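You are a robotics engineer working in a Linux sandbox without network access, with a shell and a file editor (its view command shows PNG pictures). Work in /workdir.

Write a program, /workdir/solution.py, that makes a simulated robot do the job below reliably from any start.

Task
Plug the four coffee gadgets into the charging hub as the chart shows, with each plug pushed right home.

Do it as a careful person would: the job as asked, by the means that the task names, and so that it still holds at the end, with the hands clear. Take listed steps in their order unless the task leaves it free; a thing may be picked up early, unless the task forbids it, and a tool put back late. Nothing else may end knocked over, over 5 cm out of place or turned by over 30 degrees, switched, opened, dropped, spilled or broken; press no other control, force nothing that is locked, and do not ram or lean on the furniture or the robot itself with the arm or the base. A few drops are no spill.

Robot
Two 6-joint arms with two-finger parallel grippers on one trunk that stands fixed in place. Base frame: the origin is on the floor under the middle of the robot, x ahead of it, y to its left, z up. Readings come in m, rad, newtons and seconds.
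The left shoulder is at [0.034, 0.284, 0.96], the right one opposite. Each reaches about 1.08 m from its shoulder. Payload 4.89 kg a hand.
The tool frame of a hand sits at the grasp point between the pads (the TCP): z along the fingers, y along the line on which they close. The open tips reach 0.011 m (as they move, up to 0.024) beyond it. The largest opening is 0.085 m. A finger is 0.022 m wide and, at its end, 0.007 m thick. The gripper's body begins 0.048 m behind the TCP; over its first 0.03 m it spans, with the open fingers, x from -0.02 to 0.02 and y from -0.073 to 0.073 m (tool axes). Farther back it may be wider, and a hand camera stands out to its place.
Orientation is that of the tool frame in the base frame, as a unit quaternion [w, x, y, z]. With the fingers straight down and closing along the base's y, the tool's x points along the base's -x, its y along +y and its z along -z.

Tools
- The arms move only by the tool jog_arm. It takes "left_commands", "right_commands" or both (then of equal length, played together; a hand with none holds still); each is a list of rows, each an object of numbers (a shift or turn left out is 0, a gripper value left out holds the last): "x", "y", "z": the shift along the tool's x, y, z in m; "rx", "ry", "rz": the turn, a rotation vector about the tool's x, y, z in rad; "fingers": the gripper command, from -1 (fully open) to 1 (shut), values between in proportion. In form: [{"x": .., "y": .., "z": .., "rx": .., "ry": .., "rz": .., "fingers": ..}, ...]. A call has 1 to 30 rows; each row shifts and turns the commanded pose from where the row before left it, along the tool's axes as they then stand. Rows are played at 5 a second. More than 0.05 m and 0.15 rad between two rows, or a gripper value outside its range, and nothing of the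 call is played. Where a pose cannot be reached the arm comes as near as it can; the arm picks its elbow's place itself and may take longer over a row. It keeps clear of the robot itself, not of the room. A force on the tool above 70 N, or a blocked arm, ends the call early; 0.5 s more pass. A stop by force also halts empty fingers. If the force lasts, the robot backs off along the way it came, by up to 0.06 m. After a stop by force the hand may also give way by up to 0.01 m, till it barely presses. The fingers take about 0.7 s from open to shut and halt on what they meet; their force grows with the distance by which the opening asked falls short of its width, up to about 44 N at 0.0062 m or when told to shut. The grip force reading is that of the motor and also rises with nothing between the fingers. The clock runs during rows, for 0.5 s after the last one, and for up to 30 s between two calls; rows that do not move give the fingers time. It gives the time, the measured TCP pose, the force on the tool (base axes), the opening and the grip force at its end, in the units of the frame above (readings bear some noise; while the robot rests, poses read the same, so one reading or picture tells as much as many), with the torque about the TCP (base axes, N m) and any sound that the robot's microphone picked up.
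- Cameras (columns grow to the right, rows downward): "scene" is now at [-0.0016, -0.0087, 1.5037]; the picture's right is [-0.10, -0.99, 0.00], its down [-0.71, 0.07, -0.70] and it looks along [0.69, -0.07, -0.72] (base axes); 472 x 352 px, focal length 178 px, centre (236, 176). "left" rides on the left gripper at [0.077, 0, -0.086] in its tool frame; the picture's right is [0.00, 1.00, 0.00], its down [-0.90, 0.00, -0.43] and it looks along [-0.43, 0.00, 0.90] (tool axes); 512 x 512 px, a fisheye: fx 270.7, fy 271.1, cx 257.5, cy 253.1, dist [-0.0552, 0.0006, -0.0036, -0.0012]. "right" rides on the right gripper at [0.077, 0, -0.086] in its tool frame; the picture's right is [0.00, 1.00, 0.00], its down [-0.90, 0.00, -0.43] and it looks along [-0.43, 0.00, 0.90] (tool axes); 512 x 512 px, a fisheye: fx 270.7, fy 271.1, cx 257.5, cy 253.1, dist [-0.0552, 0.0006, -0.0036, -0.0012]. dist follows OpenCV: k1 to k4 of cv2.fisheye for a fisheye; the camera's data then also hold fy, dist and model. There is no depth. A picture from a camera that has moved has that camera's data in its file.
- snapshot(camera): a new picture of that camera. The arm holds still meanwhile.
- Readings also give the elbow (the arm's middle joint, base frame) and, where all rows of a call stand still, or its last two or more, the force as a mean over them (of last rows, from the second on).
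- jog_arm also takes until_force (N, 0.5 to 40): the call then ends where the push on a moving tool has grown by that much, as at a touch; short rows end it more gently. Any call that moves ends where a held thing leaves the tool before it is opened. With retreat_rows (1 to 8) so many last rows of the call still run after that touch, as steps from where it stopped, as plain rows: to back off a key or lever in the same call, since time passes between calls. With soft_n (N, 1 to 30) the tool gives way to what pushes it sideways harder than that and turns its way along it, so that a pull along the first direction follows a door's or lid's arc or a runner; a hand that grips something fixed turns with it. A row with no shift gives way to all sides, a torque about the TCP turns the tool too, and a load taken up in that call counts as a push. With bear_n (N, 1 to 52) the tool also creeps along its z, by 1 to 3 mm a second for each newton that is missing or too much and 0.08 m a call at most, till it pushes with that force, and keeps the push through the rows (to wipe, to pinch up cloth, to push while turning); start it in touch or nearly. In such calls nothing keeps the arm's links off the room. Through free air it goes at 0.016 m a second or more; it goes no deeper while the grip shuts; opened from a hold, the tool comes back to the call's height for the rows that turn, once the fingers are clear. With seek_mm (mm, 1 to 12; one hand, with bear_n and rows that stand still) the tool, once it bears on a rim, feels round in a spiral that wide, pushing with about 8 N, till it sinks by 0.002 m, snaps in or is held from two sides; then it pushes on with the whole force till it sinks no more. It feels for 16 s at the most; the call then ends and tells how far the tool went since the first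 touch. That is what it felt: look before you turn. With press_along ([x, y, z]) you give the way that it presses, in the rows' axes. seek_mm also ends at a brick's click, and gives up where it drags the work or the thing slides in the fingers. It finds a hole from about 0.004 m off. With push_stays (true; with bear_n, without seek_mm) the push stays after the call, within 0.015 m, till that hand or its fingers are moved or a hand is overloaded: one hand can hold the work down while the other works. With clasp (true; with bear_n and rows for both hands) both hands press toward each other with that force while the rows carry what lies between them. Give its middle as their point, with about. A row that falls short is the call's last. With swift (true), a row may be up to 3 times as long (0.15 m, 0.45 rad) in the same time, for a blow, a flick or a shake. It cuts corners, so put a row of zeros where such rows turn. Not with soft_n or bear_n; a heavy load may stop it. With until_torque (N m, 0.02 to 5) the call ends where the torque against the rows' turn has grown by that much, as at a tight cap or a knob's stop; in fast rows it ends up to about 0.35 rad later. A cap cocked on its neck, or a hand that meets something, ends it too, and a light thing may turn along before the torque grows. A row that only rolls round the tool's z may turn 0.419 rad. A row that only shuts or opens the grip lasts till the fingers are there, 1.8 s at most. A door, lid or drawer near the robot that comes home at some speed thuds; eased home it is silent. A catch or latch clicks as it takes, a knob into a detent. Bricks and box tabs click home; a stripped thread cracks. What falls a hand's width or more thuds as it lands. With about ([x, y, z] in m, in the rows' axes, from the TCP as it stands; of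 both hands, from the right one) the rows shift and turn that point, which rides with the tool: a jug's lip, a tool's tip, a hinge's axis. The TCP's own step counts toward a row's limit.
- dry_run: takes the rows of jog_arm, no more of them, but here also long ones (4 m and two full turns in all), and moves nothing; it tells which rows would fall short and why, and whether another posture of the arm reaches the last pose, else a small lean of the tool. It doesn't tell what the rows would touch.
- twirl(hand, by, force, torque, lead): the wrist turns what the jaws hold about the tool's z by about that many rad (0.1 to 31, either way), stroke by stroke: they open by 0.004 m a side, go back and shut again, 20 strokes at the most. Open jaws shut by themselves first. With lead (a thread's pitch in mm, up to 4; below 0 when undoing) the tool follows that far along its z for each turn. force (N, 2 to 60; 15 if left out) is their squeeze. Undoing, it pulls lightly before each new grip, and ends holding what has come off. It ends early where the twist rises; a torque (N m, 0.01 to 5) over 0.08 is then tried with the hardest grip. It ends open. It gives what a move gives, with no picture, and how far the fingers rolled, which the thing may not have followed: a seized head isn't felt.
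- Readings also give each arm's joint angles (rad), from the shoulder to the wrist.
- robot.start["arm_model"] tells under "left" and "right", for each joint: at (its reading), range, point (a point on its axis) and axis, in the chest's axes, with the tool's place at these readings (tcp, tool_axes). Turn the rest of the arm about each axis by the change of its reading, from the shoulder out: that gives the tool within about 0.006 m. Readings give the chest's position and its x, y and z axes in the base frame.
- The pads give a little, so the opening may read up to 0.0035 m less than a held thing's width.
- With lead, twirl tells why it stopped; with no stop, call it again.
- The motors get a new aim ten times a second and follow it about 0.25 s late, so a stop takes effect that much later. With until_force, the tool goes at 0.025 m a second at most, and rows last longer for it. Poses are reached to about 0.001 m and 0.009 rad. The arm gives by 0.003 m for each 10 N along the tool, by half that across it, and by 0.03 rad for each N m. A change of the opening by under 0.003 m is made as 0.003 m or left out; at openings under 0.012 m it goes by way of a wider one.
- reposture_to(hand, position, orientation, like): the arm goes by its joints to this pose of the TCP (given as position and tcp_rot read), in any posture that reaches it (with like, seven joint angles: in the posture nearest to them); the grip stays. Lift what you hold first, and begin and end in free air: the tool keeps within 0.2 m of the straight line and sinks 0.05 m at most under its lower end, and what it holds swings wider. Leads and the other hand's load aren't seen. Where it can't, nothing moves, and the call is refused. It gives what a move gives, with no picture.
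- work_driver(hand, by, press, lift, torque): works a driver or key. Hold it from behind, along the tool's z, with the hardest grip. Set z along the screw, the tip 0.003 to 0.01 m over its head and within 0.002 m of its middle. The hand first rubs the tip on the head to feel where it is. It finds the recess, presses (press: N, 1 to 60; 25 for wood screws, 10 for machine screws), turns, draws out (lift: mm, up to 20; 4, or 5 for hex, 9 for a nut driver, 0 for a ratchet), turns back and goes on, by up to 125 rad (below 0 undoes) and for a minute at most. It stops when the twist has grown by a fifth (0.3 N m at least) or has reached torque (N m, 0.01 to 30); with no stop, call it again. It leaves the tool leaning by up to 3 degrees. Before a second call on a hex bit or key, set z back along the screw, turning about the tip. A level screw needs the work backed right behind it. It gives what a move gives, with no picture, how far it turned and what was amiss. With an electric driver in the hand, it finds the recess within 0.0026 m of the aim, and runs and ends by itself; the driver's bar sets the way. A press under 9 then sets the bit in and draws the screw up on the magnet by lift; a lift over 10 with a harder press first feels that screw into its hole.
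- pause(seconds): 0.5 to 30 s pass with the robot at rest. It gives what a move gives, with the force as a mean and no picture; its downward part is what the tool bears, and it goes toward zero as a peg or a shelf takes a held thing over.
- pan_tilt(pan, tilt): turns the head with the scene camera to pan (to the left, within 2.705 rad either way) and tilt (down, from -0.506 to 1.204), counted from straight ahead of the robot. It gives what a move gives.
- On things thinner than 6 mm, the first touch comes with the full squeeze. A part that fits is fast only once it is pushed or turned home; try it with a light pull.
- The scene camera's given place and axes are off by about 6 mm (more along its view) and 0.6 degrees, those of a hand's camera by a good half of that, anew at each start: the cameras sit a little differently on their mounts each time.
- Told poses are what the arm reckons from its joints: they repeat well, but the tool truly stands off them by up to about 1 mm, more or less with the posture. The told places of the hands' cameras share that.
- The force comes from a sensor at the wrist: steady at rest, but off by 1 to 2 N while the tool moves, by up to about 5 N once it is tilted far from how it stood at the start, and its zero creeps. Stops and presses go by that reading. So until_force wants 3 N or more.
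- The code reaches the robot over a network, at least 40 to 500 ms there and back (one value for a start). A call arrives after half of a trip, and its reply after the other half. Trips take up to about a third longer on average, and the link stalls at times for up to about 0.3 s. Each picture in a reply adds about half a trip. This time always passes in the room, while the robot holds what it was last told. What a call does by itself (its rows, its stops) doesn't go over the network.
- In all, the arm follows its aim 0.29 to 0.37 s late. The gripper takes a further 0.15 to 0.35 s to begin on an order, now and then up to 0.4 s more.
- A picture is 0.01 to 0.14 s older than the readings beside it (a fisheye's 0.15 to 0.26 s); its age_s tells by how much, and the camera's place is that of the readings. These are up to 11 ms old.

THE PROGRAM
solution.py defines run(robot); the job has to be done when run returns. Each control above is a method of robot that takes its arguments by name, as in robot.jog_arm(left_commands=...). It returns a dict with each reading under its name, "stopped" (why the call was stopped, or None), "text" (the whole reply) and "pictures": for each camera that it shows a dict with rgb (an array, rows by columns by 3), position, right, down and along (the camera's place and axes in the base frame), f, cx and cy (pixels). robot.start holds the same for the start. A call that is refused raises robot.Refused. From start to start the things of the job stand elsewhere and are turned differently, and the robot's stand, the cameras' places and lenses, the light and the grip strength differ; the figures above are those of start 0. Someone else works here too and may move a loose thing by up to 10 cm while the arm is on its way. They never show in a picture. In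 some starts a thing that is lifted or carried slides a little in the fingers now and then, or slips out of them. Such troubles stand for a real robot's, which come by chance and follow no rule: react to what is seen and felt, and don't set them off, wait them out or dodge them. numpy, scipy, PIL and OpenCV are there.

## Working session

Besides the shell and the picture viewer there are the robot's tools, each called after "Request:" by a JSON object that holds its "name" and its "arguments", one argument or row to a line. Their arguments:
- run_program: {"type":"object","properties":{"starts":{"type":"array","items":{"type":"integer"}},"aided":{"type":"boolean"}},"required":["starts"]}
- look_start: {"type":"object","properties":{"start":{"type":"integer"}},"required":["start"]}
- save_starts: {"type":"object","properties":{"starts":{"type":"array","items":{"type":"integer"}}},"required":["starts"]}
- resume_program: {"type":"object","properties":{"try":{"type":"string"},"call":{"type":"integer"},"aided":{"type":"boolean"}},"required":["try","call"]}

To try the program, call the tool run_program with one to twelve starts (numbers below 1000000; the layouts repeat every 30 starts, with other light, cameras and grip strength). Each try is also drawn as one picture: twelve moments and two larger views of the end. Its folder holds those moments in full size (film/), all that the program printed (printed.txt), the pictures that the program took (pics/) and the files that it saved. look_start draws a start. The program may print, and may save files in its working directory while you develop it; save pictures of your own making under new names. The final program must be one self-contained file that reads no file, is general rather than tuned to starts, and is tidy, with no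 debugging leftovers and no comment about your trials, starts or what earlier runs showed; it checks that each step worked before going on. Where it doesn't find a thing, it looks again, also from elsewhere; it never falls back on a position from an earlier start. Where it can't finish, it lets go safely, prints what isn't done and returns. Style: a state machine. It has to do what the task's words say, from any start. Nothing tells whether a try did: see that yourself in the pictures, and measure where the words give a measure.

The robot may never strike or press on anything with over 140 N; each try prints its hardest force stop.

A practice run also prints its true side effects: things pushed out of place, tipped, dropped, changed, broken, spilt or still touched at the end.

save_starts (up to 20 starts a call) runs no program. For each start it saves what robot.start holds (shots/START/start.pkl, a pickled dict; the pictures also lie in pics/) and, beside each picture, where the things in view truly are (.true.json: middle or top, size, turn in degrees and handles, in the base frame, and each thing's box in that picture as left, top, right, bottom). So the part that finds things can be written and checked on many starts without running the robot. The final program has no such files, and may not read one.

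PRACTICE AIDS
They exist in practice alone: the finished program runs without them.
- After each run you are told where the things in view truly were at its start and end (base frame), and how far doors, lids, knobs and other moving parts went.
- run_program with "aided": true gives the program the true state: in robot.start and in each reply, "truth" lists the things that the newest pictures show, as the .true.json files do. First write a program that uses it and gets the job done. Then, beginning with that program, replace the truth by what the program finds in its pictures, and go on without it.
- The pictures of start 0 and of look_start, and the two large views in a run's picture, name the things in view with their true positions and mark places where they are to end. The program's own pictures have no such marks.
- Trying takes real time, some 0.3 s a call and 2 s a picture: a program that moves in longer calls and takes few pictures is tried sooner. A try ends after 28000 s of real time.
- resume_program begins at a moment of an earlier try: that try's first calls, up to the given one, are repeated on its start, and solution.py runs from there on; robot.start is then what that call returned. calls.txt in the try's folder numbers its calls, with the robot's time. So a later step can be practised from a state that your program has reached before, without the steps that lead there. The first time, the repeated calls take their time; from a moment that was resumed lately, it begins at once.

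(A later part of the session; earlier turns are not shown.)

Request:
{"name": "run_program", "arguments": {
  "starts": [1000,1001,1002,1003,1004,1005,1006,1007,1008,1009,1010,1011]
}}

```text
start 1000: the program ran to its end; ended at 714 s after 358 calls; force stops 0; side effects: none; picture: runs/026_start1000/film.png
truly, at the start (base frame, m): white lead middle [0.667, -0.196, 0.742]; flat white plug middle [0.746, -0.103, 0.745], turned -60.0 degrees; round white plug middle [0.787, -0.172, 0.746], turned -60.0 degrees; blue lead middle [0.664, 0.353, 0.742]; flat blue plug middle [0.786, 0.35, 0.745], turned -111.0 degrees; round blue plug middle [0.758, 0.275, 0.746], turned -111.0 degrees; red lead middle [0.672, -0.38, 0.742]; flat red plug middle [0.751, -0.287, 0.745], turned -60.0 degrees; round red plug middle [0.792, -0.355, 0.746], turned -60.0 degrees; green lead middle [0.692, 0.054, 0.742]; flat green plug middle [0.77, 0.147, 0.745], turned -59.0 degrees; round green plug middle [0.811, 0.079, 0.746], turned -59.0 degrees; coffee scale middle [0.914, 0.205, 0.788], turned -86.0 degrees; milk frother middle [0.916, 0.358, 0.885], turned -91.0 degrees
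truly, at the end (base frame, m): white lead middle [0.75, 0.238, 0.767]; flat white plug middle [0.851, 0.066, 0.784], turned -90.0 degrees; round white plug middle [0.852, 0.358, 0.783], turned 90.0 degrees; blue lead middle [0.738, 0.136, 0.774]; flat blue plug middle [0.851, 0.022, 0.785], turned -90.0 degrees; round blue plug middle [0.852, 0.205, 0.784], turned 92.0 degrees; red lead middle [0.735, -0.1, 0.756]; flat red plug middle [0.851, -0.022, 0.785], turned -90.0 degrees; round red plug middle [0.852, -0.178, 0.783], turned -90.0 degrees; green lead middle [0.743, -0.202, 0.757]; flat green plug middle [0.851, -0.066, 0.785], turned -90.0 degrees; round green plug middle [0.852, -0.344, 0.783], turned -90.0 degrees; bean grinder middle [0.923, -0.344, 0.861], turned -90.0 degrees; milk frother middle [0.923, 0.358, 0.885], turned -90.0 degrees
All eight plugs are home.

start 1001: the program ran to its end; ended at 819 s after 369 calls; force stops 0; side effects: none; picture: runs/026_start1001/film.png
truly, at the start (base frame, m): white lead middle [0.633, -0.115, 0.742]; flat white plug middle [0.733, -0.044, 0.745], turned -73.0 degrees; round white plug middle [0.756, -0.12, 0.746], turned -73.0 degrees; blue lead middle [0.58, 0.256, 0.734]; flat blue plug middle [0.688, 0.31, 0.746], turned -83.0 degrees; round blue plug middle [0.698, 0.232, 0.746], turned -83.0 degrees; red lead middle [0.631, -0.347, 0.742]; flat red plug middle [0.727, -0.272, 0.745], turned -71.0 degrees; round red plug middle [0.753, -0.347, 0.746], turned -71.0 degrees; green lead middle [0.691, 0.094, 0.742]; flat green plug middle [0.808, 0.129, 0.745], turned -93.0 degrees; round green plug middle [0.805, 0.049, 0.746], turned -93.0 degrees; milk frother middle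 [0.911, 0.344, 0.885], turned -88.0 degrees; coffee scale middle [0.896, 0.195, 0.787], turned -84.0 degrees; bean grinder middle [0.901, -0.345, 0.861], turned -81.0 degrees
truly, at the end (base frame, m): white lead middle [0.748, 0.233, 0.766]; flat white plug middle [0.851, 0.066, 0.784], turned -90.0 degrees; round white plug middle [0.852, 0.344, 0.783], turned 90.0 degrees; blue lead middle [0.738, 0.131, 0.775]; flat blue plug middle [0.851, 0.022, 0.785], turned -90.0 degrees; round blue plug middle [0.852, 0.192, 0.783], turned 90.0 degrees; red lead middle [0.737, -0.1, 0.757]; flat red plug middle [0.851, -0.022, 0.785], turned -90.0 degrees; round red plug middle [0.852, -0.185, 0.784], turned -90.0 degrees; green lead middle [0.744, -0.204, 0.757]; flat green plug middle [0.851, -0.066, 0.785], turned -90.0 degrees; round green plug middle [0.852, -0.346, 0.784], turned -88.0 degrees; bean grinder middle [0.923, -0.345, 0.861], turned -90.0 degrees; milk frother middle [0.923, 0.344, 0.885], turned -90.0 degrees
All eight plugs are home.

start 1002: the program ran to its end; ended at 749 s after 358 calls; force stops 0; side effects: none; picture: runs/026_start1002/film.png
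truly, at the start (base frame, m): white lead middle [0.678, -0.026, 0.742]; round white plug middle [0.797, -0.055, 0.746], turned -84.0 degrees; blue lead middle [0.664, 0.36, 0.743]; flat blue plug middle [0.777, 0.416, 0.745], turned -83.0 degrees; round blue plug middle [0.774, 0.332, 0.746], turned -76.0 degrees; red lead middle [0.602, -0.308, 0.74]; flat red plug middle [0.72, -0.279, 0.745], turned -95.0 degrees; round red plug middle [0.713, -0.359, 0.746], turned -95.0 degrees; green lead middle [0.695, 0.187, 0.744]; flat green plug middle [0.821, 0.196, 0.745], turned -100.0 degrees; round green plug middle [0.798, 0.122, 0.746], turned -107.0 degrees
truly, at the end (base frame, m): white lead middle [0.746, 0.226, 0.769]; flat white plug middle [0.851, 0.066, 0.785], turned -90.0 degrees; round white plug middle [0.852, 0.331, 0.783], turned 90.0 degrees; blue lead middle [0.738, 0.098, 0.76]; flat blue plug middle [0.851, 0.022, 0.785], turned 90.0 degrees; round blue plug middle [0.852, 0.179, 0.783], turned 90.0 degrees; red lead middle [0.737, -0.107, 0.756]; flat red plug middle [0.851, -0.022, 0.784], turned -90.0 degrees; round red plug middle [0.852, -0.199, 0.783], turned -90.0 degrees; green lead middle [0.744, -0.204, 0.756]; flat green plug middle [0.851, -0.066, 0.785], turned -90.0 degrees; round green plug middle [0.852, -0.35, 0.783], turned -90.0 degrees; bean grinder middle [0.923, -0.35, 0.861], turned -90.0 degrees; milk frother middle [0.923, 0.331, 0.885], turned -90.0 degrees
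All eight plugs are home.

start 1003: the program ran to its end; ended at 849 s after 358 calls; force stops 0; side effects: none; picture: runs/026_start1003/film.png
truly, at the start (base frame, m): white lead middle [0.694, -0.212, 0.743]; flat white plug middle [0.805, -0.132, 0.745], turned -74.0 degrees; round white plug middle [0.806, -0.227, 0.747], turned -73.0 degrees; blue lead middle [0.617, 0.208, 0.742]; flat blue plug middle [0.709, 0.288, 0.745], turned -68.0 degrees; round blue plug middle [0.74, 0.214, 0.746], turned -68.0 degrees; red lead middle [0.7, -0.308, 0.742]; flat red plug middle [0.815, -0.346, 0.745], turned -132.0 degrees; round red plug middle [0.767, -0.411, 0.746], turned -127.0 degrees; green lead middle [0.65, 0.014, 0.742]; flat green plug middle [0.757, 0.073, 0.745], turned -80.0 degrees; round green plug middle [0.77, -0.006, 0.746], turned -80.0 degrees; coffee scale middle [0.906, 0.181, 0.788], turned -92.0 degrees; milk frother middle [0.911, 0.347, 0.885], turned -98.0 degrees
truly, at the end (base frame, m): white lead middle [0.749, 0.233, 0.768]; flat white plug middle [0.851, 0.066, 0.785], turned -90.0 degrees; round white plug middle [0.852, 0.348, 0.783], turned 91.0 degrees; blue lead middle [0.737, 0.124, 0.775]; flat blue plug middle [0.851, 0.022, 0.785], turned -90.0 degrees; round blue plug middle [0.852, 0.182, 0.783], turned 90.0 degrees; red lead middle [0.737, -0.108, 0.757]; flat red plug middle [0.851, -0.022, 0.785], turned -90.0 degrees; round red plug middle [0.852, -0.201, 0.783], turned -90.0 degrees; green lead middle [0.743, -0.203, 0.757]; flat green plug middle [0.851, -0.066, 0.784], turned -90.0 degrees; round green plug middle [0.852, -0.345, 0.783], turned -90.0 degrees; bean grinder middle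 [0.923, -0.345, 0.861], turned -90.0 degrees; milk frother middle [0.923, 0.348, 0.885], turned -90.0 degrees
All eight plugs are home.

start 1004: the program ran to its end; ended at 753 s after 366 calls; force stops 0; side effects: none; picture: runs/026_start1004/film.png
truly, at the start (base frame, m): white lead middle [0.673, -0.176, 0.742]; flat white plug middle [0.779, -0.123, 0.745], turned -84.0 degrees; round white plug middle [0.795, -0.201, 0.746], turned -82.0 degrees; blue lead middle [0.692, 0.208, 0.742]; flat blue plug middle [0.774, 0.298, 0.745], turned -61.0 degrees; round blue plug middle [0.812, 0.228, 0.746], turned -61.0 degrees; red lead middle [0.646, -0.272, 0.744]; flat red plug middle [0.768, -0.273, 0.746], turned -110.0 degrees; round red plug middle [0.741, -0.353, 0.746], turned -112.0 degrees; green lead middle [0.649, 0.062, 0.744]; flat green plug middle [0.768, 0.044, 0.745], turned -119.0 degrees; round green plug middle [0.733, -0.028, 0.746], turned -117.0 degrees; milk frother middle [0.919, 0.28, 0.885], turned -94.0 degrees; coffee scale middle [0.896, 0.143, 0.787], turned -94.0 degrees
truly, at the end (base frame, m): white lead middle [0.747, 0.176, 0.769]; flat white plug middle [0.851, 0.016, 0.785], turned -90.0 degrees; round white plug middle [0.852, 0.281, 0.783], turned 90.0 degrees; blue lead middle [0.738, 0.082, 0.774]; flat blue plug middle [0.851, -0.028, 0.785], turned -90.0 degrees; round blue plug middle [0.852, 0.145, 0.783], turned 90.0 degrees; red lead middle [0.737, -0.159, 0.757]; flat red plug middle [0.851, -0.072, 0.785], turned -90.0 degrees; round red plug middle [0.852, -0.253, 0.783], turned -90.0 degrees; green lead middle [0.742, -0.248, 0.757]; flat green plug middle [0.851, -0.116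, 0.785], turned -90.0 degrees; round green plug middle [0.852, -0.385, 0.783], turned -90.0 degrees; bean grinder middle [0.923, -0.385, 0.861], turned -90.0 degrees
All eight plugs are home.

start 1005: the program ran to its end; ended at 746 s after 357 calls; force stops 0; side effects: none; picture: runs/026_start1005/film.png
truly, at the start (base frame, m): white lead middle [0.692, -0.051, 0.742]; flat white plug middle [0.764, 0.047, 0.745], turned -55.0 degrees; round white plug middle [0.809, -0.018, 0.746], turned -55.0 degrees; blue lead middle [0.61, 0.316, 0.741]; flat blue plug middle [0.721, 0.366, 0.745], turned -84.0 degrees; round blue plug middle [0.729, 0.288, 0.746], turned -85.0 degrees; red lead middle [0.677, -0.356, 0.742]; flat red plug middle [0.777, -0.286, 0.745], turned -74.0 degrees; round red plug middle [0.799, -0.362, 0.746], turned -74.0 degrees; green lead middle [0.705, 0.195, 0.742]; flat green plug middle [0.809, 0.253, 0.745], turned -83.0 degrees; round green plug middle [0.825, 0.174, 0.746], turned -80.0 degrees; milk frother middle [0.919, 0.375, 0.885], turned -94.0 degrees; coffee scale middle [0.898, 0.238, 0.787], turned -85.0 degrees; bean grinder middle [0.917, -0.301, 0.861], turned -81.0 degrees; mug warmer middle [0.91, -0.128, 0.787], turned -85.0 degrees
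truly, at the end (base frame, m): white lead middle [0.746, 0.273, 0.768]; flat white plug middle [0.851, 0.116, 0.784], turned -90.0 degrees; round white plug middle [0.852, 0.375, 0.783], turned 90.0 degrees; blue lead middle [0.737, 0.176, 0.775]; flat blue plug middle [0.851, 0.072, 0.785], turned -90.0 degrees; round blue plug middle [0.852, 0.235, 0.783], turned 90.0 degrees; red lead middle [0.737, -0.047, 0.756]; flat red plug middle [0.851, 0.028, 0.785], turned -90.0 degrees; round red plug middle [0.852, -0.128, 0.782], turned -90.0 degrees; green lead middle [0.744, -0.157, 0.757]; flat green plug middle [0.851, -0.016, 0.785], turned -90.0 degrees; round green plug middle [0.852, -0.303, 0.783], turned -88.0 degrees; bean grinder middle [0.923, -0.302, 0.861], turned -90.0 degrees; milk frother middle [0.923, 0.375, 0.885], turned -90.0 degrees
All eight plugs are home.

start 1006: the program ran to its end; ended at 741 s after 356 calls; force stops 0; side effects: none; picture: runs/026_start1006/film.png
truly, at the start (base frame, m): white lead middle [0.658, -0.208, 0.742]; flat white plug middle [0.78, -0.192, 0.745], turned -102.0 degrees; round white plug middle [0.764, -0.271, 0.746], turned -102.0 degrees; blue lead middle [0.607, 0.103, 0.741]; flat blue plug middle [0.681, 0.2, 0.745], turned -56.0 degrees; round blue plug middle [0.726, 0.134, 0.746], turned -56.0 degrees; red lead middle [0.686, -0.375, 0.742]; flat red plug middle [0.804, -0.402, 0.745], turned -122.0 degrees; round red plug middle [0.762, -0.47, 0.746], turned -122.0 degrees; green lead middle [0.689, 0.045, 0.744]; flat green plug middle [0.816, 0.096, 0.745], turned -85.0 degrees; round green plug middle [0.823, 0.017, 0.746], turned -85.0 degrees; bean grinder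 middle [0.902, -0.44, 0.861], turned -77.0 degrees; mug warmer middle [0.919, -0.294, 0.787], turned -89.0 degrees; milk frother middle [0.92, 0.233, 0.885], turned -85.0 degrees; coffee scale middle [0.918, 0.093, 0.788], turned -94.0 degrees
truly, at the end (base frame, m): white lead middle [0.747, 0.127, 0.769]; flat white plug middle [0.851, -0.034, 0.785], turned -90.0 degrees; round white plug middle [0.852, 0.233, 0.783], turned 90.0 degrees; blue lead middle [0.738, 0.031, 0.774]; flat blue plug middle [0.851, -0.078, 0.785], turned -90.0 degrees; round blue plug middle [0.852, 0.093, 0.783], turned 90.0 degrees; red lead middle [0.736, -0.205, 0.757]; flat red plug middle [0.851, -0.122, 0.785], turned -90.0 degrees; round red plug middle [0.852, -0.294, 0.783], turned -90.0 degrees; green lead middle [0.733, -0.304, 0.759]; flat green plug middle [0.851, -0.166, 0.785], turned -90.0 degrees; round green plug middle [0.852, -0.443, 0.783], turned -90.0 degrees; bean grinder middle [0.923, -0.443, 0.861], turned -90.0 degrees
All eight plugs are home.

start 1007: the program ran to its end; ended at 743 s after 359 calls; force stops 0; side effects: none; picture: runs/026_start1007/film.png
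truly, at the start (base frame, m): white lead middle [0.652, -0.024, 0.744]; flat white plug middle [0.776, -0.029, 0.746], turned -108.0 degrees; round white plug middle [0.746, -0.102, 0.746], turned -112.0 degrees; blue lead middle [0.602, 0.355, 0.74]; flat blue plug middle [0.723, 0.368, 0.745], turned -103.0 degrees; round blue plug middle [0.705, 0.29, 0.746], turned -103.0 degrees; red lead middle [0.635, -0.254, 0.742]; flat red plug middle [0.741, -0.195, 0.745], turned -80.0 degrees; round red plug middle [0.755, -0.273, 0.746], turned -80.0 degrees; green lead middle [0.691, 0.095, 0.742]; flat green plug middle [0.783, 0.175, 0.745], turned -68.0 degrees; round green plug middle [0.813, 0.101, 0.746], turned -68.0 degrees
truly, at the end (base frame, m): white lead middle [0.746, 0.273, 0.771]; flat white plug middle [0.851, 0.116, 0.785], turned -90.0 degrees; round white plug middle [0.852, 0.395, 0.783], turned 90.0 degrees; blue lead middle [0.748, 0.205, 0.772]; flat blue plug middle [0.851, 0.072, 0.785], turned -90.0 degrees; round blue plug middle [0.852, 0.262, 0.783], turned 90.0 degrees; red lead middle [0.737, -0.056, 0.757]; flat red plug middle [0.851, 0.028, 0.785], turned -90.0 degrees; round red plug middle [0.852, -0.148, 0.783], turned -90.0 degrees; green lead middle [0.742, -0.146, 0.757]; flat green plug middle [0.851, -0.016, 0.785], turned -90.0 degrees; round green plug middle [0.852, -0.281, 0.783], turned -90.0 degrees; milk frother middle [0.923, 0.395, 0.885], turned -90.0 degrees; bean grinder middle [0.923, -0.281, 0.861], turned -90.0 degrees
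All eight plugs are home.

start 1008: the program ran to its end; ended at 807 s after 358 calls; force stops 0; side effects: none; picture: runs/026_start1008/film.png
truly, at the start (base frame, m): white lead middle [0.674, -0.097, 0.743]; flat white plug middle [0.774, -0.026, 0.745], turned -73.0 degrees; round white plug middle [0.798, -0.104, 0.746], turned -75.0 degrees; blue lead middle [0.665, 0.272, 0.742]; flat blue plug middle [0.786, 0.288, 0.745], turned -101.0 degrees; round blue plug middle [0.77, 0.21, 0.746], turned -101.0 degrees; red lead middle [0.577, -0.233, 0.736]; flat red plug middle [0.697, -0.254, 0.745], turned -119.0 degrees; round red plug middle [0.659, -0.324, 0.746], turned -118.0 degrees; green lead middle [0.632, 0.078, 0.742]; flat green plug middle [0.741, 0.13, 0.745], turned -82.0 degrees; round green plug middle [0.749, 0.049, 0.746], turned -81.0 degrees; bean grinder middle [0.9, -0.344, 0.861], turned -79.0 degrees; milk frother middle [0.911, 0.342, 0.885], turned -88.0 degrees; mug warmer middle [0.907, -0.203, 0.787], turned -84.0 degrees; coffee scale middle [0.911, 0.199, 0.788], turned -84.0 degrees
truly, at the end (base frame, m): white lead middle [0.748, 0.231, 0.767]; flat white plug middle [0.851, 0.066, 0.784], turned -90.0 degrees; round white plug middle [0.852, 0.342, 0.783], turned 90.0 degrees; blue lead middle [0.738, 0.134, 0.774]; flat blue plug middle [0.851, 0.022, 0.785], turned -90.0 degrees; round blue plug middle [0.852, 0.199, 0.783], turned 90.0 degrees; red lead middle [0.737, -0.11, 0.756]; flat red plug middle [0.851, -0.022, 0.785], turned -90.0 degrees; round red plug middle [0.852, -0.203, 0.783], turned -90.0 degrees; green lead middle [0.743, -0.203, 0.756]; flat green plug middle [0.851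, -0.066, 0.785], turned -90.0 degrees; round green plug middle [0.852, -0.344, 0.783], turned -88.0 degrees; bean grinder middle [0.923, -0.343, 0.861], turned -90.0 degrees; milk frother middle [0.923, 0.342, 0.885], turned -90.0 degrees
All eight plugs are home.

start 1009: the program ran to its end; ended at 851 s after 390 calls; force stops 0; side effects: none; picture: runs/026_start1009/film.png
truly, at the start (base frame, m): white lead middle [0.63, 0.009, 0.742]; flat white plug middle [0.748, -0.022, 0.746], turned -123.0 degrees; round white plug middle [0.705, -0.088, 0.746], turned -121.0 degrees; blue lead middle [0.598, 0.309, 0.739]; flat blue plug middle [0.703, 0.37, 0.745], turned -79.0 degrees; round blue plug middle [0.718, 0.292, 0.746], turned -79.0 degrees; red lead middle [0.626, -0.263, 0.742]; flat red plug middle [0.748, -0.268, 0.745], turned -112.0 degrees; round red plug middle [0.719, -0.343, 0.746], turned -112.0 degrees; green lead middle [0.658, 0.029, 0.743]; flat green plug middle [0.744, 0.109, 0.745], turned -70.0 degrees; round green plug middle [0.784, 0.036, 0.746], turned -66.0 degrees; bean grinder middle [0.885, -0.349, 0.86], turned -89.0 degrees; mug warmer middle [0.922, -0.2, 0.787], turned -90.0 degrees; coffee scale middle [0.902, 0.188, 0.788], turned -84.0 degrees; milk frother middle [0.886, 0.351, 0.884], turned -88.0 degrees
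truly, at the end (base frame, m): white lead middle [0.75, 0.235, 0.768]; flat white plug middle [0.851, 0.066, 0.785], turned -90.0 degrees; round white plug middle [0.852, 0.35, 0.783], turned 90.0 degrees; blue lead middle [0.738, 0.127, 0.775]; flat blue plug middle [0.851, 0.022, 0.785], turned -90.0 degrees; round blue plug middle [0.852, 0.186, 0.783], turned 90.0 degrees; red lead middle [0.737, -0.108, 0.756]; flat red plug middle [0.851, -0.022, 0.785], turned -90.0 degrees; round red plug middle [0.852, -0.2, 0.783], turned -90.0 degrees; green lead middle [0.744, -0.205, 0.756]; flat green plug middle [0.851, -0.066, 0.785], turned -90.0 degrees; round green plug middle [0.852, -0.349, 0.783], turned -89.0 degrees; bean grinder middle [0.923, -0.349, 0.861], turned -90.0 degrees; milk frother middle [0.923, 0.35, 0.885], turned -90.0 degrees
All eight plugs are home.

start 1010: the program ran to its end; ended at 799 s after 381 calls; force stops 0; side effects: none; picture: runs/026_start1010/film.png
truly, at the start (base frame, m): white lead middle [0.702, -0.069, 0.743]; flat white plug middle [0.813, -0.02, 0.746], turned -84.0 degrees; round white plug middle [0.823, -0.101, 0.746], turned -87.0 degrees; blue lead middle [0.589, 0.284, 0.737]; flat blue plug middle [0.705, 0.319, 0.745], turned -92.0 degrees; round blue plug middle [0.702, 0.24, 0.746], turned -92.0 degrees; red lead middle [0.706, -0.138, 0.744]; flat red plug middle [0.821, -0.168, 0.746], turned -129.0 degrees; round red plug middle [0.777, -0.241, 0.746], turned -121.0 degrees; green lead middle [0.674, 0.069, 0.743]; flat green plug middle [0.782, 0.126, 0.745], turned -81.0 degrees; round green plug middle [0.795, 0.047, 0.746], turned -81.0 degrees; bean grinder middle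 [0.918, -0.33, 0.861], turned -90.0 degrees; mug warmer middle [0.907, -0.198, 0.787], turned -86.0 degrees
truly, at the end (base frame, m): white lead middle [0.749, 0.235, 0.768]; flat white plug middle [0.851, 0.066, 0.785], turned -91.0 degrees; round white plug middle [0.852, 0.351, 0.783], turned 90.0 degrees; blue lead middle [0.738, 0.138, 0.774]; flat blue plug middle [0.851, 0.022, 0.785], turned -90.0 degrees; round blue plug middle [0.852, 0.205, 0.783], turned 90.0 degrees; red lead middle [0.737, -0.107, 0.756]; flat red plug middle [0.851, -0.022, 0.785], turned -90.0 degrees; round red plug middle [0.852, -0.199, 0.783], turned -90.0 degrees; green lead middle [0.741, -0.195, 0.757]; flat green plug middle [0.851, -0.066, 0.785], turned -90.0 degrees; round green plug middle [0.852, -0.33, 0.783], turned -90.0 degrees; bean grinder middle [0.923, -0.33, 0.861], turned -90.0 degrees; milk frother middle [0.923, 0.351, 0.885], turned -90.0 degrees
All eight plugs are home.

start 1011: the program ran to its end; ended at 760 s after 365 calls; force stops 0; side effects: none; picture: runs/026_start1011/film.png
truly, at the start (base frame, m): white lead middle [0.633, -0.027, 0.744]; flat white plug middle [0.753, -0.01, 0.746], turned -102.0 degrees; round white plug middle [0.738, -0.089, 0.746], turned -100.0 degrees; blue lead middle [0.554, 0.184, 0.728]; flat blue plug middle [0.665, 0.247, 0.746], turned -82.0 degrees; round blue plug middle [0.66, 0.165, 0.747], turned -74.0 degrees; red lead middle [0.58, -0.347, 0.736]; flat red plug middle [0.669, -0.264, 0.746], turned -66.0 degrees; round red plug middle [0.701, -0.337, 0.746], turned -66.0 degrees; green lead middle [0.643, 0.042, 0.743]; flat green plug middle [0.737, 0.119, 0.745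], turned -72.0 degrees; round green plug middle [0.765, 0.043, 0.746], turned -69.0 degrees; mug warmer middle [0.901, -0.193, 0.787], turned -99.0 degrees; bean grinder middle [0.922, -0.35, 0.861], turned -90.0 degrees
truly, at the end (base frame, m): white lead middle [0.75, 0.235, 0.767]; flat white plug middle [0.851, 0.066, 0.785], turned -90.0 degrees; round white plug middle [0.852, 0.351, 0.783], turned 90.0 degrees; blue lead middle [0.739, 0.142, 0.773]; flat blue plug middle [0.851, 0.022, 0.785], turned -90.0 degrees; round blue plug middle [0.852, 0.211, 0.783], turned 90.0 degrees; red lead middle [0.737, -0.108, 0.756]; flat red plug middle [0.851, -0.022, 0.785], turned -90.0 degrees; round red plug middle [0.852, -0.199, 0.783], turned -90.0 degrees; green lead middle [0.744, -0.205, 0.757]; flat green plug middle [0.851, -0.066, 0.785], turned -90.0 degrees; round green plug middle [0.852, -0.35, 0.783], turned -90.0 degrees; bean grinder middle [0.923, -0.35, 0.861], turned -90.0 degrees; milk frother middle [0.923, 0.351, 0.885], turned -90.0 degrees
All eight plugs are home.
```

```bash
cd /workdir && md5sum solution.py && wc solution.py && cat src/[a-y]_*.py | md5sum
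```

```text
1e79875d6bf66f1b819d44d1ebcebb85  solution.py
 1544  8908 76759 solution.py
1e79875d6bf66f1b819d44d1ebcebb85  -
```

Request:
{"name": "run_program", "arguments": {
  "starts": [1012,1013,1014,1015,1016,1017,1018,1019,1020]
}}

```text
start 1012: the program ran to its end; ended at 757 s after 359 calls; force stops 0; side effects: none; picture: runs/027_start1012/film.png
truly, at the start (base frame, m): white lead middle [0.624, -0.082, 0.742]; flat white plug middle [0.743, -0.06, 0.745], turned -99.0 degrees; round white plug middle [0.732, -0.139, 0.746], turned -99.0 degrees; blue lead middle [0.607, 0.352, 0.741]; flat blue plug middle [0.727, 0.372, 0.745], turned -99.0 degrees; round blue plug middle [0.715, 0.294, 0.746], turned -99.0 degrees; red lead middle [0.558, -0.262, 0.727]; flat red plug middle [0.675, -0.245, 0.746], turned -102.0 degrees; round red plug middle [0.661, -0.322, 0.746], turned -100.0 degrees; green lead middle [0.679, 0.099, 0.742]; flat green plug middle [0.783, 0.161, 0.745], turned -78.0 degrees; round green plug middle [0.8, 0.083, 0.746], turned -78.0 degrees; bean grinder middle [0.901, -0.338, 0.861], turned -103.0 degrees
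truly, at the end (base frame, m): white lead middle [0.747, 0.227, 0.769]; flat white plug middle [0.851, 0.066, 0.785], turned -90.0 degrees; round white plug middle [0.852, 0.333, 0.783], turned 90.0 degrees; blue lead middle [0.738, 0.134, 0.774]; flat blue plug middle [0.851, 0.022, 0.785], turned -90.0 degrees; round blue plug middle [0.852, 0.2, 0.783], turned 90.0 degrees; red lead middle [0.737, -0.107, 0.757]; flat red plug middle [0.851, -0.022, 0.785], turned -90.0 degrees; round red plug middle [0.852, -0.198, 0.783], turned -90.0 degrees; green lead middle [0.741, -0.198, 0.758]; flat green plug middle [0.851, -0.066, 0.785], turned -90.0 degrees; round green plug middle [0.851, -0.336, 0.783], turned -92.0 degrees; bean grinder middle [0.923, -0.338, 0.861], turned -91.0 degrees; milk frother middle [0.923, 0.333, 0.885], turned -90.0 degrees
All eight plugs are home.

start 1013: the program ran to its end; ended at 881 s after 382 calls; force stops 0; side effects: none; picture: runs/027_start1013/film.png
truly, at the start (base frame, m): white lead middle [0.698, 0.135, 0.742]; flat white plug middle [0.819, 0.118, 0.745], turned -117.0 degrees; round white plug middle [0.783, 0.047, 0.746], turned -117.0 degrees; blue lead middle [0.642, 0.306, 0.743]; flat blue plug middle [0.74, 0.377, 0.745], turned -74.0 degrees; round blue plug middle [0.763, 0.301, 0.746], turned -73.0 degrees; red lead middle [0.589, -0.131, 0.738]; flat red plug middle [0.71, -0.14, 0.745], turned -113.0 degrees; round red plug middle [0.678, -0.213, 0.746], turned -113.0 degrees; green lead middle [0.687, 0.233, 0.743]; flat green plug middle [0.809, 0.241, 0.745], turned -105.0 degrees; round green plug middle [0.788, 0.164, 0.746], turned -105.0 degrees; coffee scale middle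 [0.893, 0.298, 0.787], turned -89.0 degrees; milk frother middle [0.912, 0.443, 0.885], turned -101.0 degrees; bean grinder middle [0.891, -0.229, 0.86], turned -86.0 degrees
truly, at the end (base frame, m): white lead middle [0.748, 0.331, 0.768]; flat white plug middle [0.851, 0.166, 0.785], turned -90.0 degrees; round white plug middle [0.852, 0.444, 0.783], turned 91.0 degrees; blue lead middle [0.738, 0.234, 0.775]; flat blue plug middle [0.851, 0.122, 0.785], turned -90.0 degrees; round blue plug middle [0.852, 0.298, 0.783], turned 90.0 degrees; red lead middle [0.737, -0.003, 0.757]; flat red plug middle [0.851, 0.078, 0.785], turned -90.0 degrees; round red plug middle [0.852, -0.09, 0.783], turned -90.0 degrees; green lead middle [0.741, -0.095, 0.757]; flat green plug middle [0.851, 0.034, 0.785], turned -90.0 degrees; milk frother middle [0.923, 0.444, 0.885], turned -90.0 degrees
All eight plugs are home.

start 1014: the program ran to its end; ended at 735 s after 356 calls; force stops 0; side effects: none; picture: runs/027_start1014/film.png
truly, at the start (base frame, m): white lead middle [0.668, -0.155, 0.743]; flat white plug middle [0.796, -0.124, 0.745], turned -92.0 degrees; round white plug middle [0.775, -0.217, 0.746], turned -102.0 degrees; blue lead middle [0.684, 0.214, 0.743]; flat blue plug middle [0.783, 0.277, 0.745], turned -75.0 degrees; round blue plug middle [0.81, 0.209, 0.746], turned -77.0 degrees; red lead middle [0.688, -0.31, 0.742]; flat red plug middle [0.81, -0.303, 0.745], turned -106.0 degrees; round red plug middle [0.788, -0.38, 0.746], turned -106.0 degrees; green lead middle [0.647, 0.062, 0.743]; flat green plug middle [0.766, 0.089, 0.746], turned -102.0 degrees; round green plug middle [0.756, 0.008, 0.746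], turned -96.0 degrees
truly, at the end (base frame, m): white lead middle [0.751, 0.237, 0.767]; flat white plug middle [0.851, 0.066, 0.785], turned -90.0 degrees; round white plug middle [0.852, 0.358, 0.783], turned 90.0 degrees; blue lead middle [0.738, 0.136, 0.775]; flat blue plug middle [0.851, 0.022, 0.785], turned -90.0 degrees; round blue plug middle [0.852, 0.202, 0.783], turned 90.0 degrees; red lead middle [0.737, -0.101, 0.756]; flat red plug middle [0.851, -0.022, 0.785], turned -90.0 degrees; round red plug middle [0.852, -0.188, 0.783], turned -90.0 degrees; green lead middle [0.745, -0.209, 0.756]; flat green plug middle [0.851, -0.066, 0.785], turned -90.0 degrees; round green plug middle [0.852, -0.361, 0.782], turned -90.0 degrees; bean grinder middle [0.923, -0.361, 0.861], turned -90.0 degrees; milk frother middle [0.923, 0.358, 0.885], turned -90.0 degrees
All eight plugs are home.

start 1015: the program ran to its end; ended at 891 s after 361 calls; force stops 0; side effects: none; picture: runs/027_start1015/film.png
truly, at the start (base frame, m): white lead middle [0.665, -0.069, 0.742]; flat white plug middle [0.781, -0.107, 0.745], turned -127.0 degrees; round white plug middle [0.733, -0.171, 0.746], turned -127.0 degrees; blue lead middle [0.646, 0.208, 0.742]; flat blue plug middle [0.752, 0.269, 0.745], turned -79.0 degrees; round blue plug middle [0.767, 0.19, 0.746], turned -79.0 degrees; red lead middle [0.63, -0.357, 0.742]; flat red plug middle [0.75, -0.331, 0.745], turned -97.0 degrees; round red plug middle [0.74, -0.41, 0.746], turned -97.0 degrees; green lead middle [0.676, 0.022, 0.744]; flat green plug middle [0.787, 0.071, 0.745], turned -84.0 degrees; round green plug middle [0.796, -0.007, 0.746], turned -88.0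 degrees; bean grinder middle [0.911, -0.431, 0.861], turned -85.0 degrees; mug warmer middle [0.901, -0.289, 0.787], turned -85.0 degrees
truly, at the end (base frame, m): white lead middle [0.749, 0.133, 0.768]; flat white plug middle [0.851, -0.034, 0.785], turned -90.0 degrees; round white plug middle [0.852, 0.248, 0.783], turned 90.0 degrees; blue lead middle [0.738, 0.034, 0.774]; flat blue plug middle [0.851, -0.078, 0.785], turned -90.0 degrees; round blue plug middle [0.852, 0.1, 0.783], turned 91.0 degrees; red lead middle [0.737, -0.199, 0.757]; flat red plug middle [0.851, -0.122, 0.785], turned -90.0 degrees; round red plug middle [0.852, -0.282, 0.783], turned -90.0 degrees; green lead middle [0.742, -0.297, 0.757]; flat green plug middle [0.851, -0.166, 0.785], turned -90.0 degrees; round green plug middle [0.852, -0.433, 0.783], turned -90.0 degrees; bean grinder middle [0.923, -0.432, 0.861], turned -90.0 degrees
All eight plugs are home.

start 1016: the program ran to its end; ended at 1040 s after 389 calls; force stops 0; side effects: none; picture: runs/027_start1016/film.png
truly, at the start (base frame, m): white lead middle [0.679, 0.071, 0.742]; flat white plug middle [0.801, 0.083, 0.745], turned -104.0 degrees; round white plug middle [0.782, 0.005, 0.746], turned -104.0 degrees; blue lead middle [0.654, 0.477, 0.742]; flat blue plug middle [0.774, 0.458, 0.745], turned -118.0 degrees; round blue plug middle [0.737, 0.387, 0.746], turned -118.0 degrees; red lead middle [0.677, -0.226, 0.742]; flat red plug middle [0.792, -0.183, 0.745], turned -89.0 degrees; round red plug middle [0.793, -0.263, 0.746], turned -89.0 degrees; green lead middle [0.657, 0.122, 0.744]; flat green plug middle [0.73, 0.226, 0.745], turned -56.0 degrees; round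 green plug middle [0.772, 0.157, 0.747], turned -58.0 degrees; milk frother middle [0.891, 0.451, 0.884], turned -90.0 degrees; coffee scale middle [0.906, 0.3, 0.788], turned -84.0 degrees
truly, at the end (base frame, m): white lead middle [0.749, 0.335, 0.768]; flat white plug middle [0.851, 0.166, 0.785], turned -90.0 degrees; round white plug middle [0.852, 0.451, 0.783], turned 90.0 degrees; blue lead middle [0.738, 0.234, 0.774]; flat blue plug middle [0.851, 0.122, 0.785], turned -90.0 degrees; round blue plug middle [0.852, 0.299, 0.783], turned 91.0 degrees; red lead middle [0.737, 0.001, 0.757]; flat red plug middle [0.851, 0.078, 0.785], turned -90.0 degrees; round red plug middle [0.852, -0.084, 0.783], turned -90.0 degrees; green lead middle [0.744, -0.104, 0.758]; flat green plug middle [0.851, 0.034, 0.785], turned -89.0 degrees; round green plug middle [0.852, -0.248, 0.783], turned -90.0 degrees; milk frother middle [0.923, 0.451, 0.885], turned -90.0 degrees; bean grinder middle [0.923, -0.248, 0.861], turned -90.0 degrees
All eight plugs are home.

start 1017: the program ran to its end; ended at 869 s after 378 calls; force stops 0; side effects: none; picture: runs/027_start1017/film.png
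truly, at the start (base frame, m): white lead middle [0.677, -0.165, 0.743]; flat white plug middle [0.788, -0.13, 0.746], turned -95.0 degrees; round white plug middle [0.794, -0.212, 0.746], turned -93.0 degrees; blue lead middle [0.606, 0.249, 0.741]; flat blue plug middle [0.727, 0.257, 0.745], turned -106.0 degrees; round blue plug middle [0.706, 0.18, 0.746], turned -106.0 degrees; red lead middle [0.687, -0.417, 0.742]; flat red plug middle [0.798, -0.364, 0.745], turned -84.0 degrees; round red plug middle [0.807, -0.444, 0.746], turned -84.0 degrees; green lead middle [0.704, 0.005, 0.743]; flat green plug middle [0.823, 0.038, 0.745], turned -92.0 degrees; round green plug middle [0.817, -0.044, 0.746], turned -92.0 degrees; milk frother middle [0.911, 0.295, 0.885], turned -92.0 degrees; coffee scale middle [0.922, 0.15, 0.788], turned -90.0 degrees; bean grinder middle [0.921, -0.397, 0.861], turned -87.0 degrees; mug warmer middle [0.907, -0.247, 0.787], turned -94.0 degrees
truly, at the end (base frame, m): white lead middle [0.749, 0.182, 0.768]; flat white plug middle [0.851, 0.016, 0.785], turned -90.0 degrees; round white plug middle [0.852, 0.295, 0.783], turned 90.0 degrees; blue lead middle [0.738, 0.085, 0.774]; flat blue plug middle [0.851, -0.028, 0.785], turned -90.0 degrees; round blue plug middle [0.852, 0.15, 0.783], turned 90.0 degrees; red lead middle [0.736, -0.156, 0.757]; flat red plug middle [0.851, -0.072, 0.785], turned -90.0 degrees; round red plug middle [0.852, -0.246, 0.783], turned -90.0 degrees; green lead middle [0.745, -0.253, 0.755]; flat green plug middle [0.851, -0.116, 0.785], turned -90.0 degrees; round green plug middle [0.852, -0.397, 0.783], turned -91.0 degrees; bean grinder middle [0.923, -0.398, 0.861], turned -90.0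 degrees; milk frother middle [0.923, 0.295, 0.885], turned -90.0 degrees
All eight plugs are home.

start 1018: the program ran to its end; ended at 816 s after 382 calls; force stops 0; side effects: none; picture: runs/027_start1018/film.png
truly, at the start (base frame, m): white lead middle [0.637, -0.087, 0.743]; flat white plug middle [0.722, -0.001, 0.746], turned -64.0 degrees; round white plug middle [0.761, -0.076, 0.746], turned -66.0 degrees; blue lead middle [0.635, 0.348, 0.742]; flat blue plug middle [0.755, 0.328, 0.745], turned -118.0 degrees; round blue plug middle [0.717, 0.258, 0.746], turned -118.0 degrees; red lead middle [0.597, -0.325, 0.74]; flat red plug middle [0.701, -0.261, 0.745], turned -78.0 degrees; round red plug middle [0.718, -0.339, 0.746], turned -78.0 degrees; green lead middle [0.704, 0.069, 0.742]; flat green plug middle [0.81, 0.129, 0.745], turned -79.0 degrees; round green plug middle [0.825, 0.051, 0.746], turned -79.0 degrees
truly, at the end (base frame, m): white lead middle [0.75, 0.236, 0.767]; flat white plug middle [0.851, 0.066, 0.785], turned -90.0 degrees; round white plug middle [0.852, 0.354, 0.783], turned 91.0 degrees; blue lead middle [0.738, 0.132, 0.774]; flat blue plug middle [0.851, 0.022, 0.785], turned -90.0 degrees; round blue plug middle [0.852, 0.197, 0.783], turned 91.0 degrees; red lead middle [0.737, -0.108, 0.756]; flat red plug middle [0.851, -0.022, 0.785], turned -90.0 degrees; round red plug middle [0.852, -0.201, 0.783], turned -90.0 degrees; green lead middle [0.743, -0.202, 0.757]; flat green plug middle [0.851, -0.066, 0.785], turned -90.0 degrees; round green plug middle [0.852, -0.342, 0.783], turned -90.0 degrees; bean grinder middle [0.923, -0.342, 0.861], turned -90.0 degrees; milk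 frother middle [0.923, 0.354, 0.885], turned -90.0 degrees
All eight plugs are home.

start 1019: the program ran to its end; ended at 733 s after 355 calls; force stops 0; side effects: none; picture: runs/027_start1019/film.png
truly, at the start (base frame, m): white lead middle [0.682, -0.155, 0.742]; flat white plug middle [0.772, -0.073, 0.745], turned -67.0 degrees; round white plug middle [0.804, -0.146, 0.746], turned -67.0 degrees; blue lead middle [0.6, 0.319, 0.74]; flat blue plug middle [0.707, 0.377, 0.745], turned -81.0 degrees; round blue plug middle [0.72, 0.299, 0.746], turned -81.0 degrees; red lead middle [0.652, -0.202, 0.743]; flat red plug middle [0.772, -0.228, 0.746], turned -122.0 degrees; round red plug middle [0.731, -0.296, 0.746], turned -121.0 degrees; green lead middle [0.674, 0.134, 0.742]; flat green plug middle [0.796, 0.141, 0.745], turned -106.0 degrees; round green plug middle [0.774, 0.064, 0.746], turned -106.0 degrees
truly, at the end (base frame, m): white lead middle [0.746, 0.225, 0.768]; flat white plug middle [0.851, 0.066, 0.784], turned -90.0 degrees; round white plug middle [0.852, 0.33, 0.783], turned 90.0 degrees; blue lead middle [0.738, 0.135, 0.774]; flat blue plug middle [0.851, 0.022, 0.785], turned -90.0 degrees; round blue plug middle [0.852, 0.2, 0.783], turned 90.0 degrees; red lead middle [0.737, -0.099, 0.757]; flat red plug middle [0.851, -0.022, 0.785], turned -90.0 degrees; round red plug middle [0.852, -0.182, 0.783], turned -90.0 degrees; green lead middle [0.744, -0.204, 0.757]; flat green plug middle [0.851, -0.066, 0.785], turned -90.0 degrees; round green plug middle [0.852, -0.349, 0.783], turned -90.0 degrees; bean grinder middle [0.923, -0.349, 0.861], turned -90.0 degrees; milk frother middle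 [0.923, 0.33, 0.885], turned -90.0 degrees
All eight plugs are home.

start 1020: the program ran to its end; ended at 773 s after 361 calls; force stops 0; side effects: none; picture: runs/027_start1020/film.png
truly, at the start (base frame, m): white lead middle [0.666, -0.045, 0.742]; flat white plug middle [0.785, -0.021, 0.745], turned -97.0 degrees; round white plug middle [0.775, -0.1, 0.746], turned -97.0 degrees; blue lead middle [0.663, 0.27, 0.744]; flat blue plug middle [0.773, 0.328, 0.745], turned -80.0 degrees; round blue plug middle [0.784, 0.247, 0.746], turned -84.0 degrees; red lead middle [0.636, -0.336, 0.742]; flat red plug middle [0.748, -0.285, 0.745], turned -85.0 degrees; round red plug middle [0.755, -0.365, 0.746], turned -85.0 degrees; green lead middle [0.697, 0.173, 0.742]; flat green plug middle [0.819, 0.172, 0.745], turned -109.0 degrees; round green plug middle [0.793, 0.097, 0.746], turned -109.0 degrees; bean grinder middle [0.897, -0.339, 0.86], turned -85.0 degrees; milk frother middle [0.912, 0.351, 0.885], turned -96.0 degrees; mug warmer middle [0.916, -0.198, 0.787], turned -86.0 degrees
truly, at the end (base frame, m): white lead middle [0.75, 0.235, 0.768]; flat white plug middle [0.851, 0.066, 0.785], turned -90.0 degrees; round white plug middle [0.852, 0.352, 0.783], turned 90.0 degrees; blue lead middle [0.738, 0.131, 0.774]; flat blue plug middle [0.851, 0.022, 0.785], turned -90.0 degrees; round blue plug middle [0.852, 0.193, 0.783], turned 90.0 degrees; red lead middle [0.737, -0.107, 0.757]; flat red plug middle [0.851, -0.022, 0.785], turned -90.0 degrees; round red plug middle [0.852, -0.198, 0.783], turned -90.0 degrees; green lead middle [0.743, -0.201, 0.757]; flat green plug middle [0.851, -0.066, 0.785],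 turned -90.0 degrees; round green plug middle [0.852, -0.342, 0.783], turned -90.0 degrees; bean grinder middle [0.923, -0.342, 0.861], turned -90.0 degrees; milk frother middle [0.923, 0.352, 0.885], turned -90.0 degrees
All eight plugs are home.
```

View /workdir/runs/027_start1013/film.png

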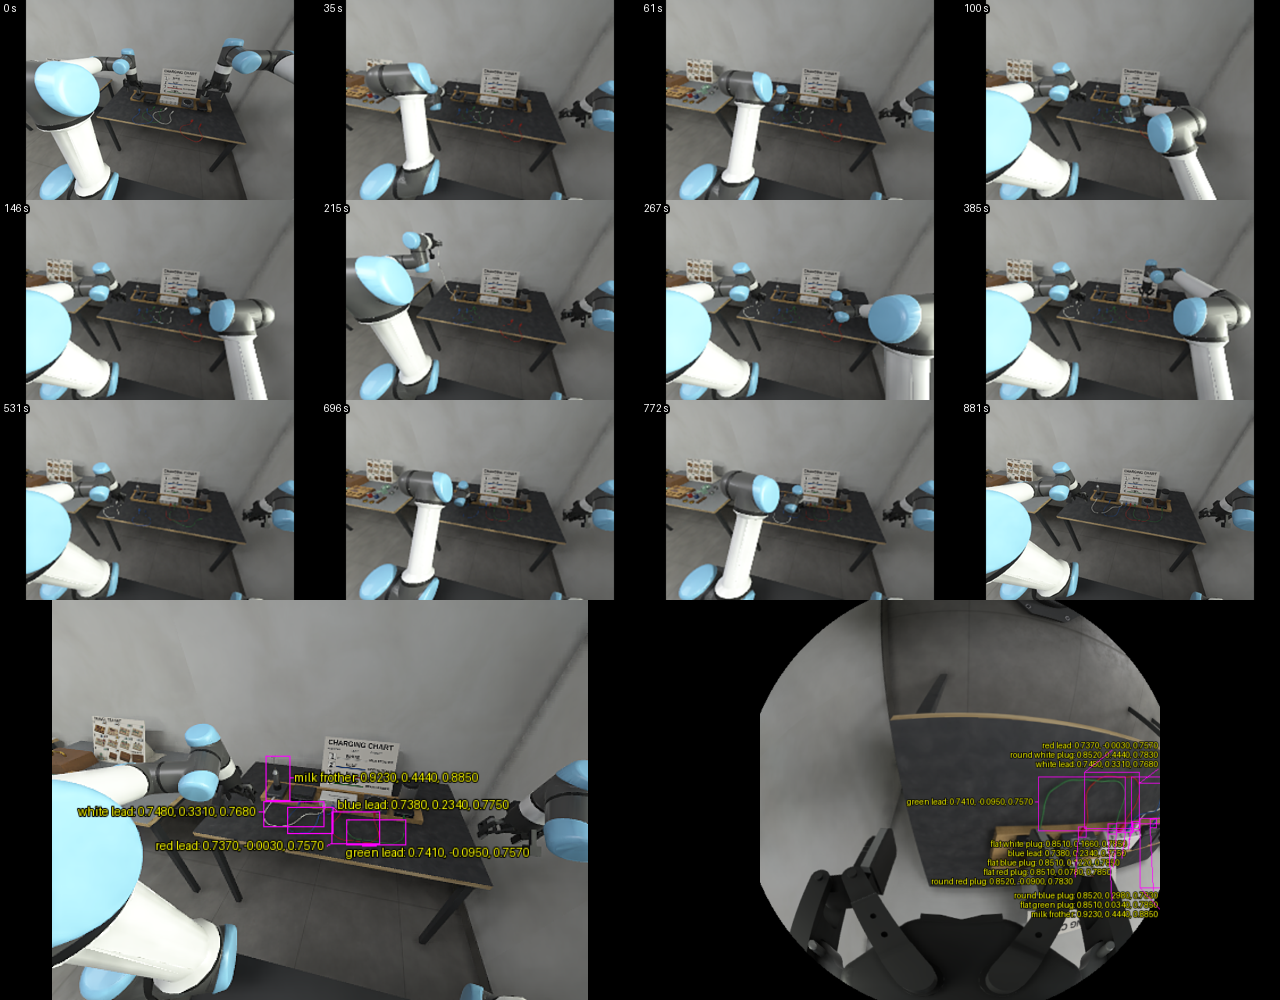

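```bash
cd /workdir && for d in runs/027_start10*; do echo "$d: $(cat $d/printed.txt | tr '\n' '|')"; done; ls runs/027_start1013 runs/027_start1013/film; ls runs/027_start1013/pics | tail -8
```

```text
runs/027_start1012: All eight plugs are home.|
runs/027_start1013: All eight plugs are home.|
runs/027_start1014: All eight plugs are home.|
runs/027_start1015: All eight plugs are home.|
runs/027_start1016: All eight plugs are home.|
runs/027_start1017: All eight plugs are home.|
runs/027_start1018: All eight plugs are home.|
runs/027_start1019: All eight plugs are home.|
runs/027_start1020: All eight plugs are home.|
runs/027_start1013:
calls.txt
film
film.png
pics
printed.txt
solution.py

runs/027_start1013/film:
00_0s.png
01_35s.png
02_61s.png
03_100s.png
04_146s.png
05_215s.png
06_267s.png
07_385s.png
08_531s.png
09_696s.png
10_772s.png
11_881s.png
420_left.json
420_left.png
422_left.json
422_left.png
426_right.json
426_right.png
428_right.json
428_right.png
```

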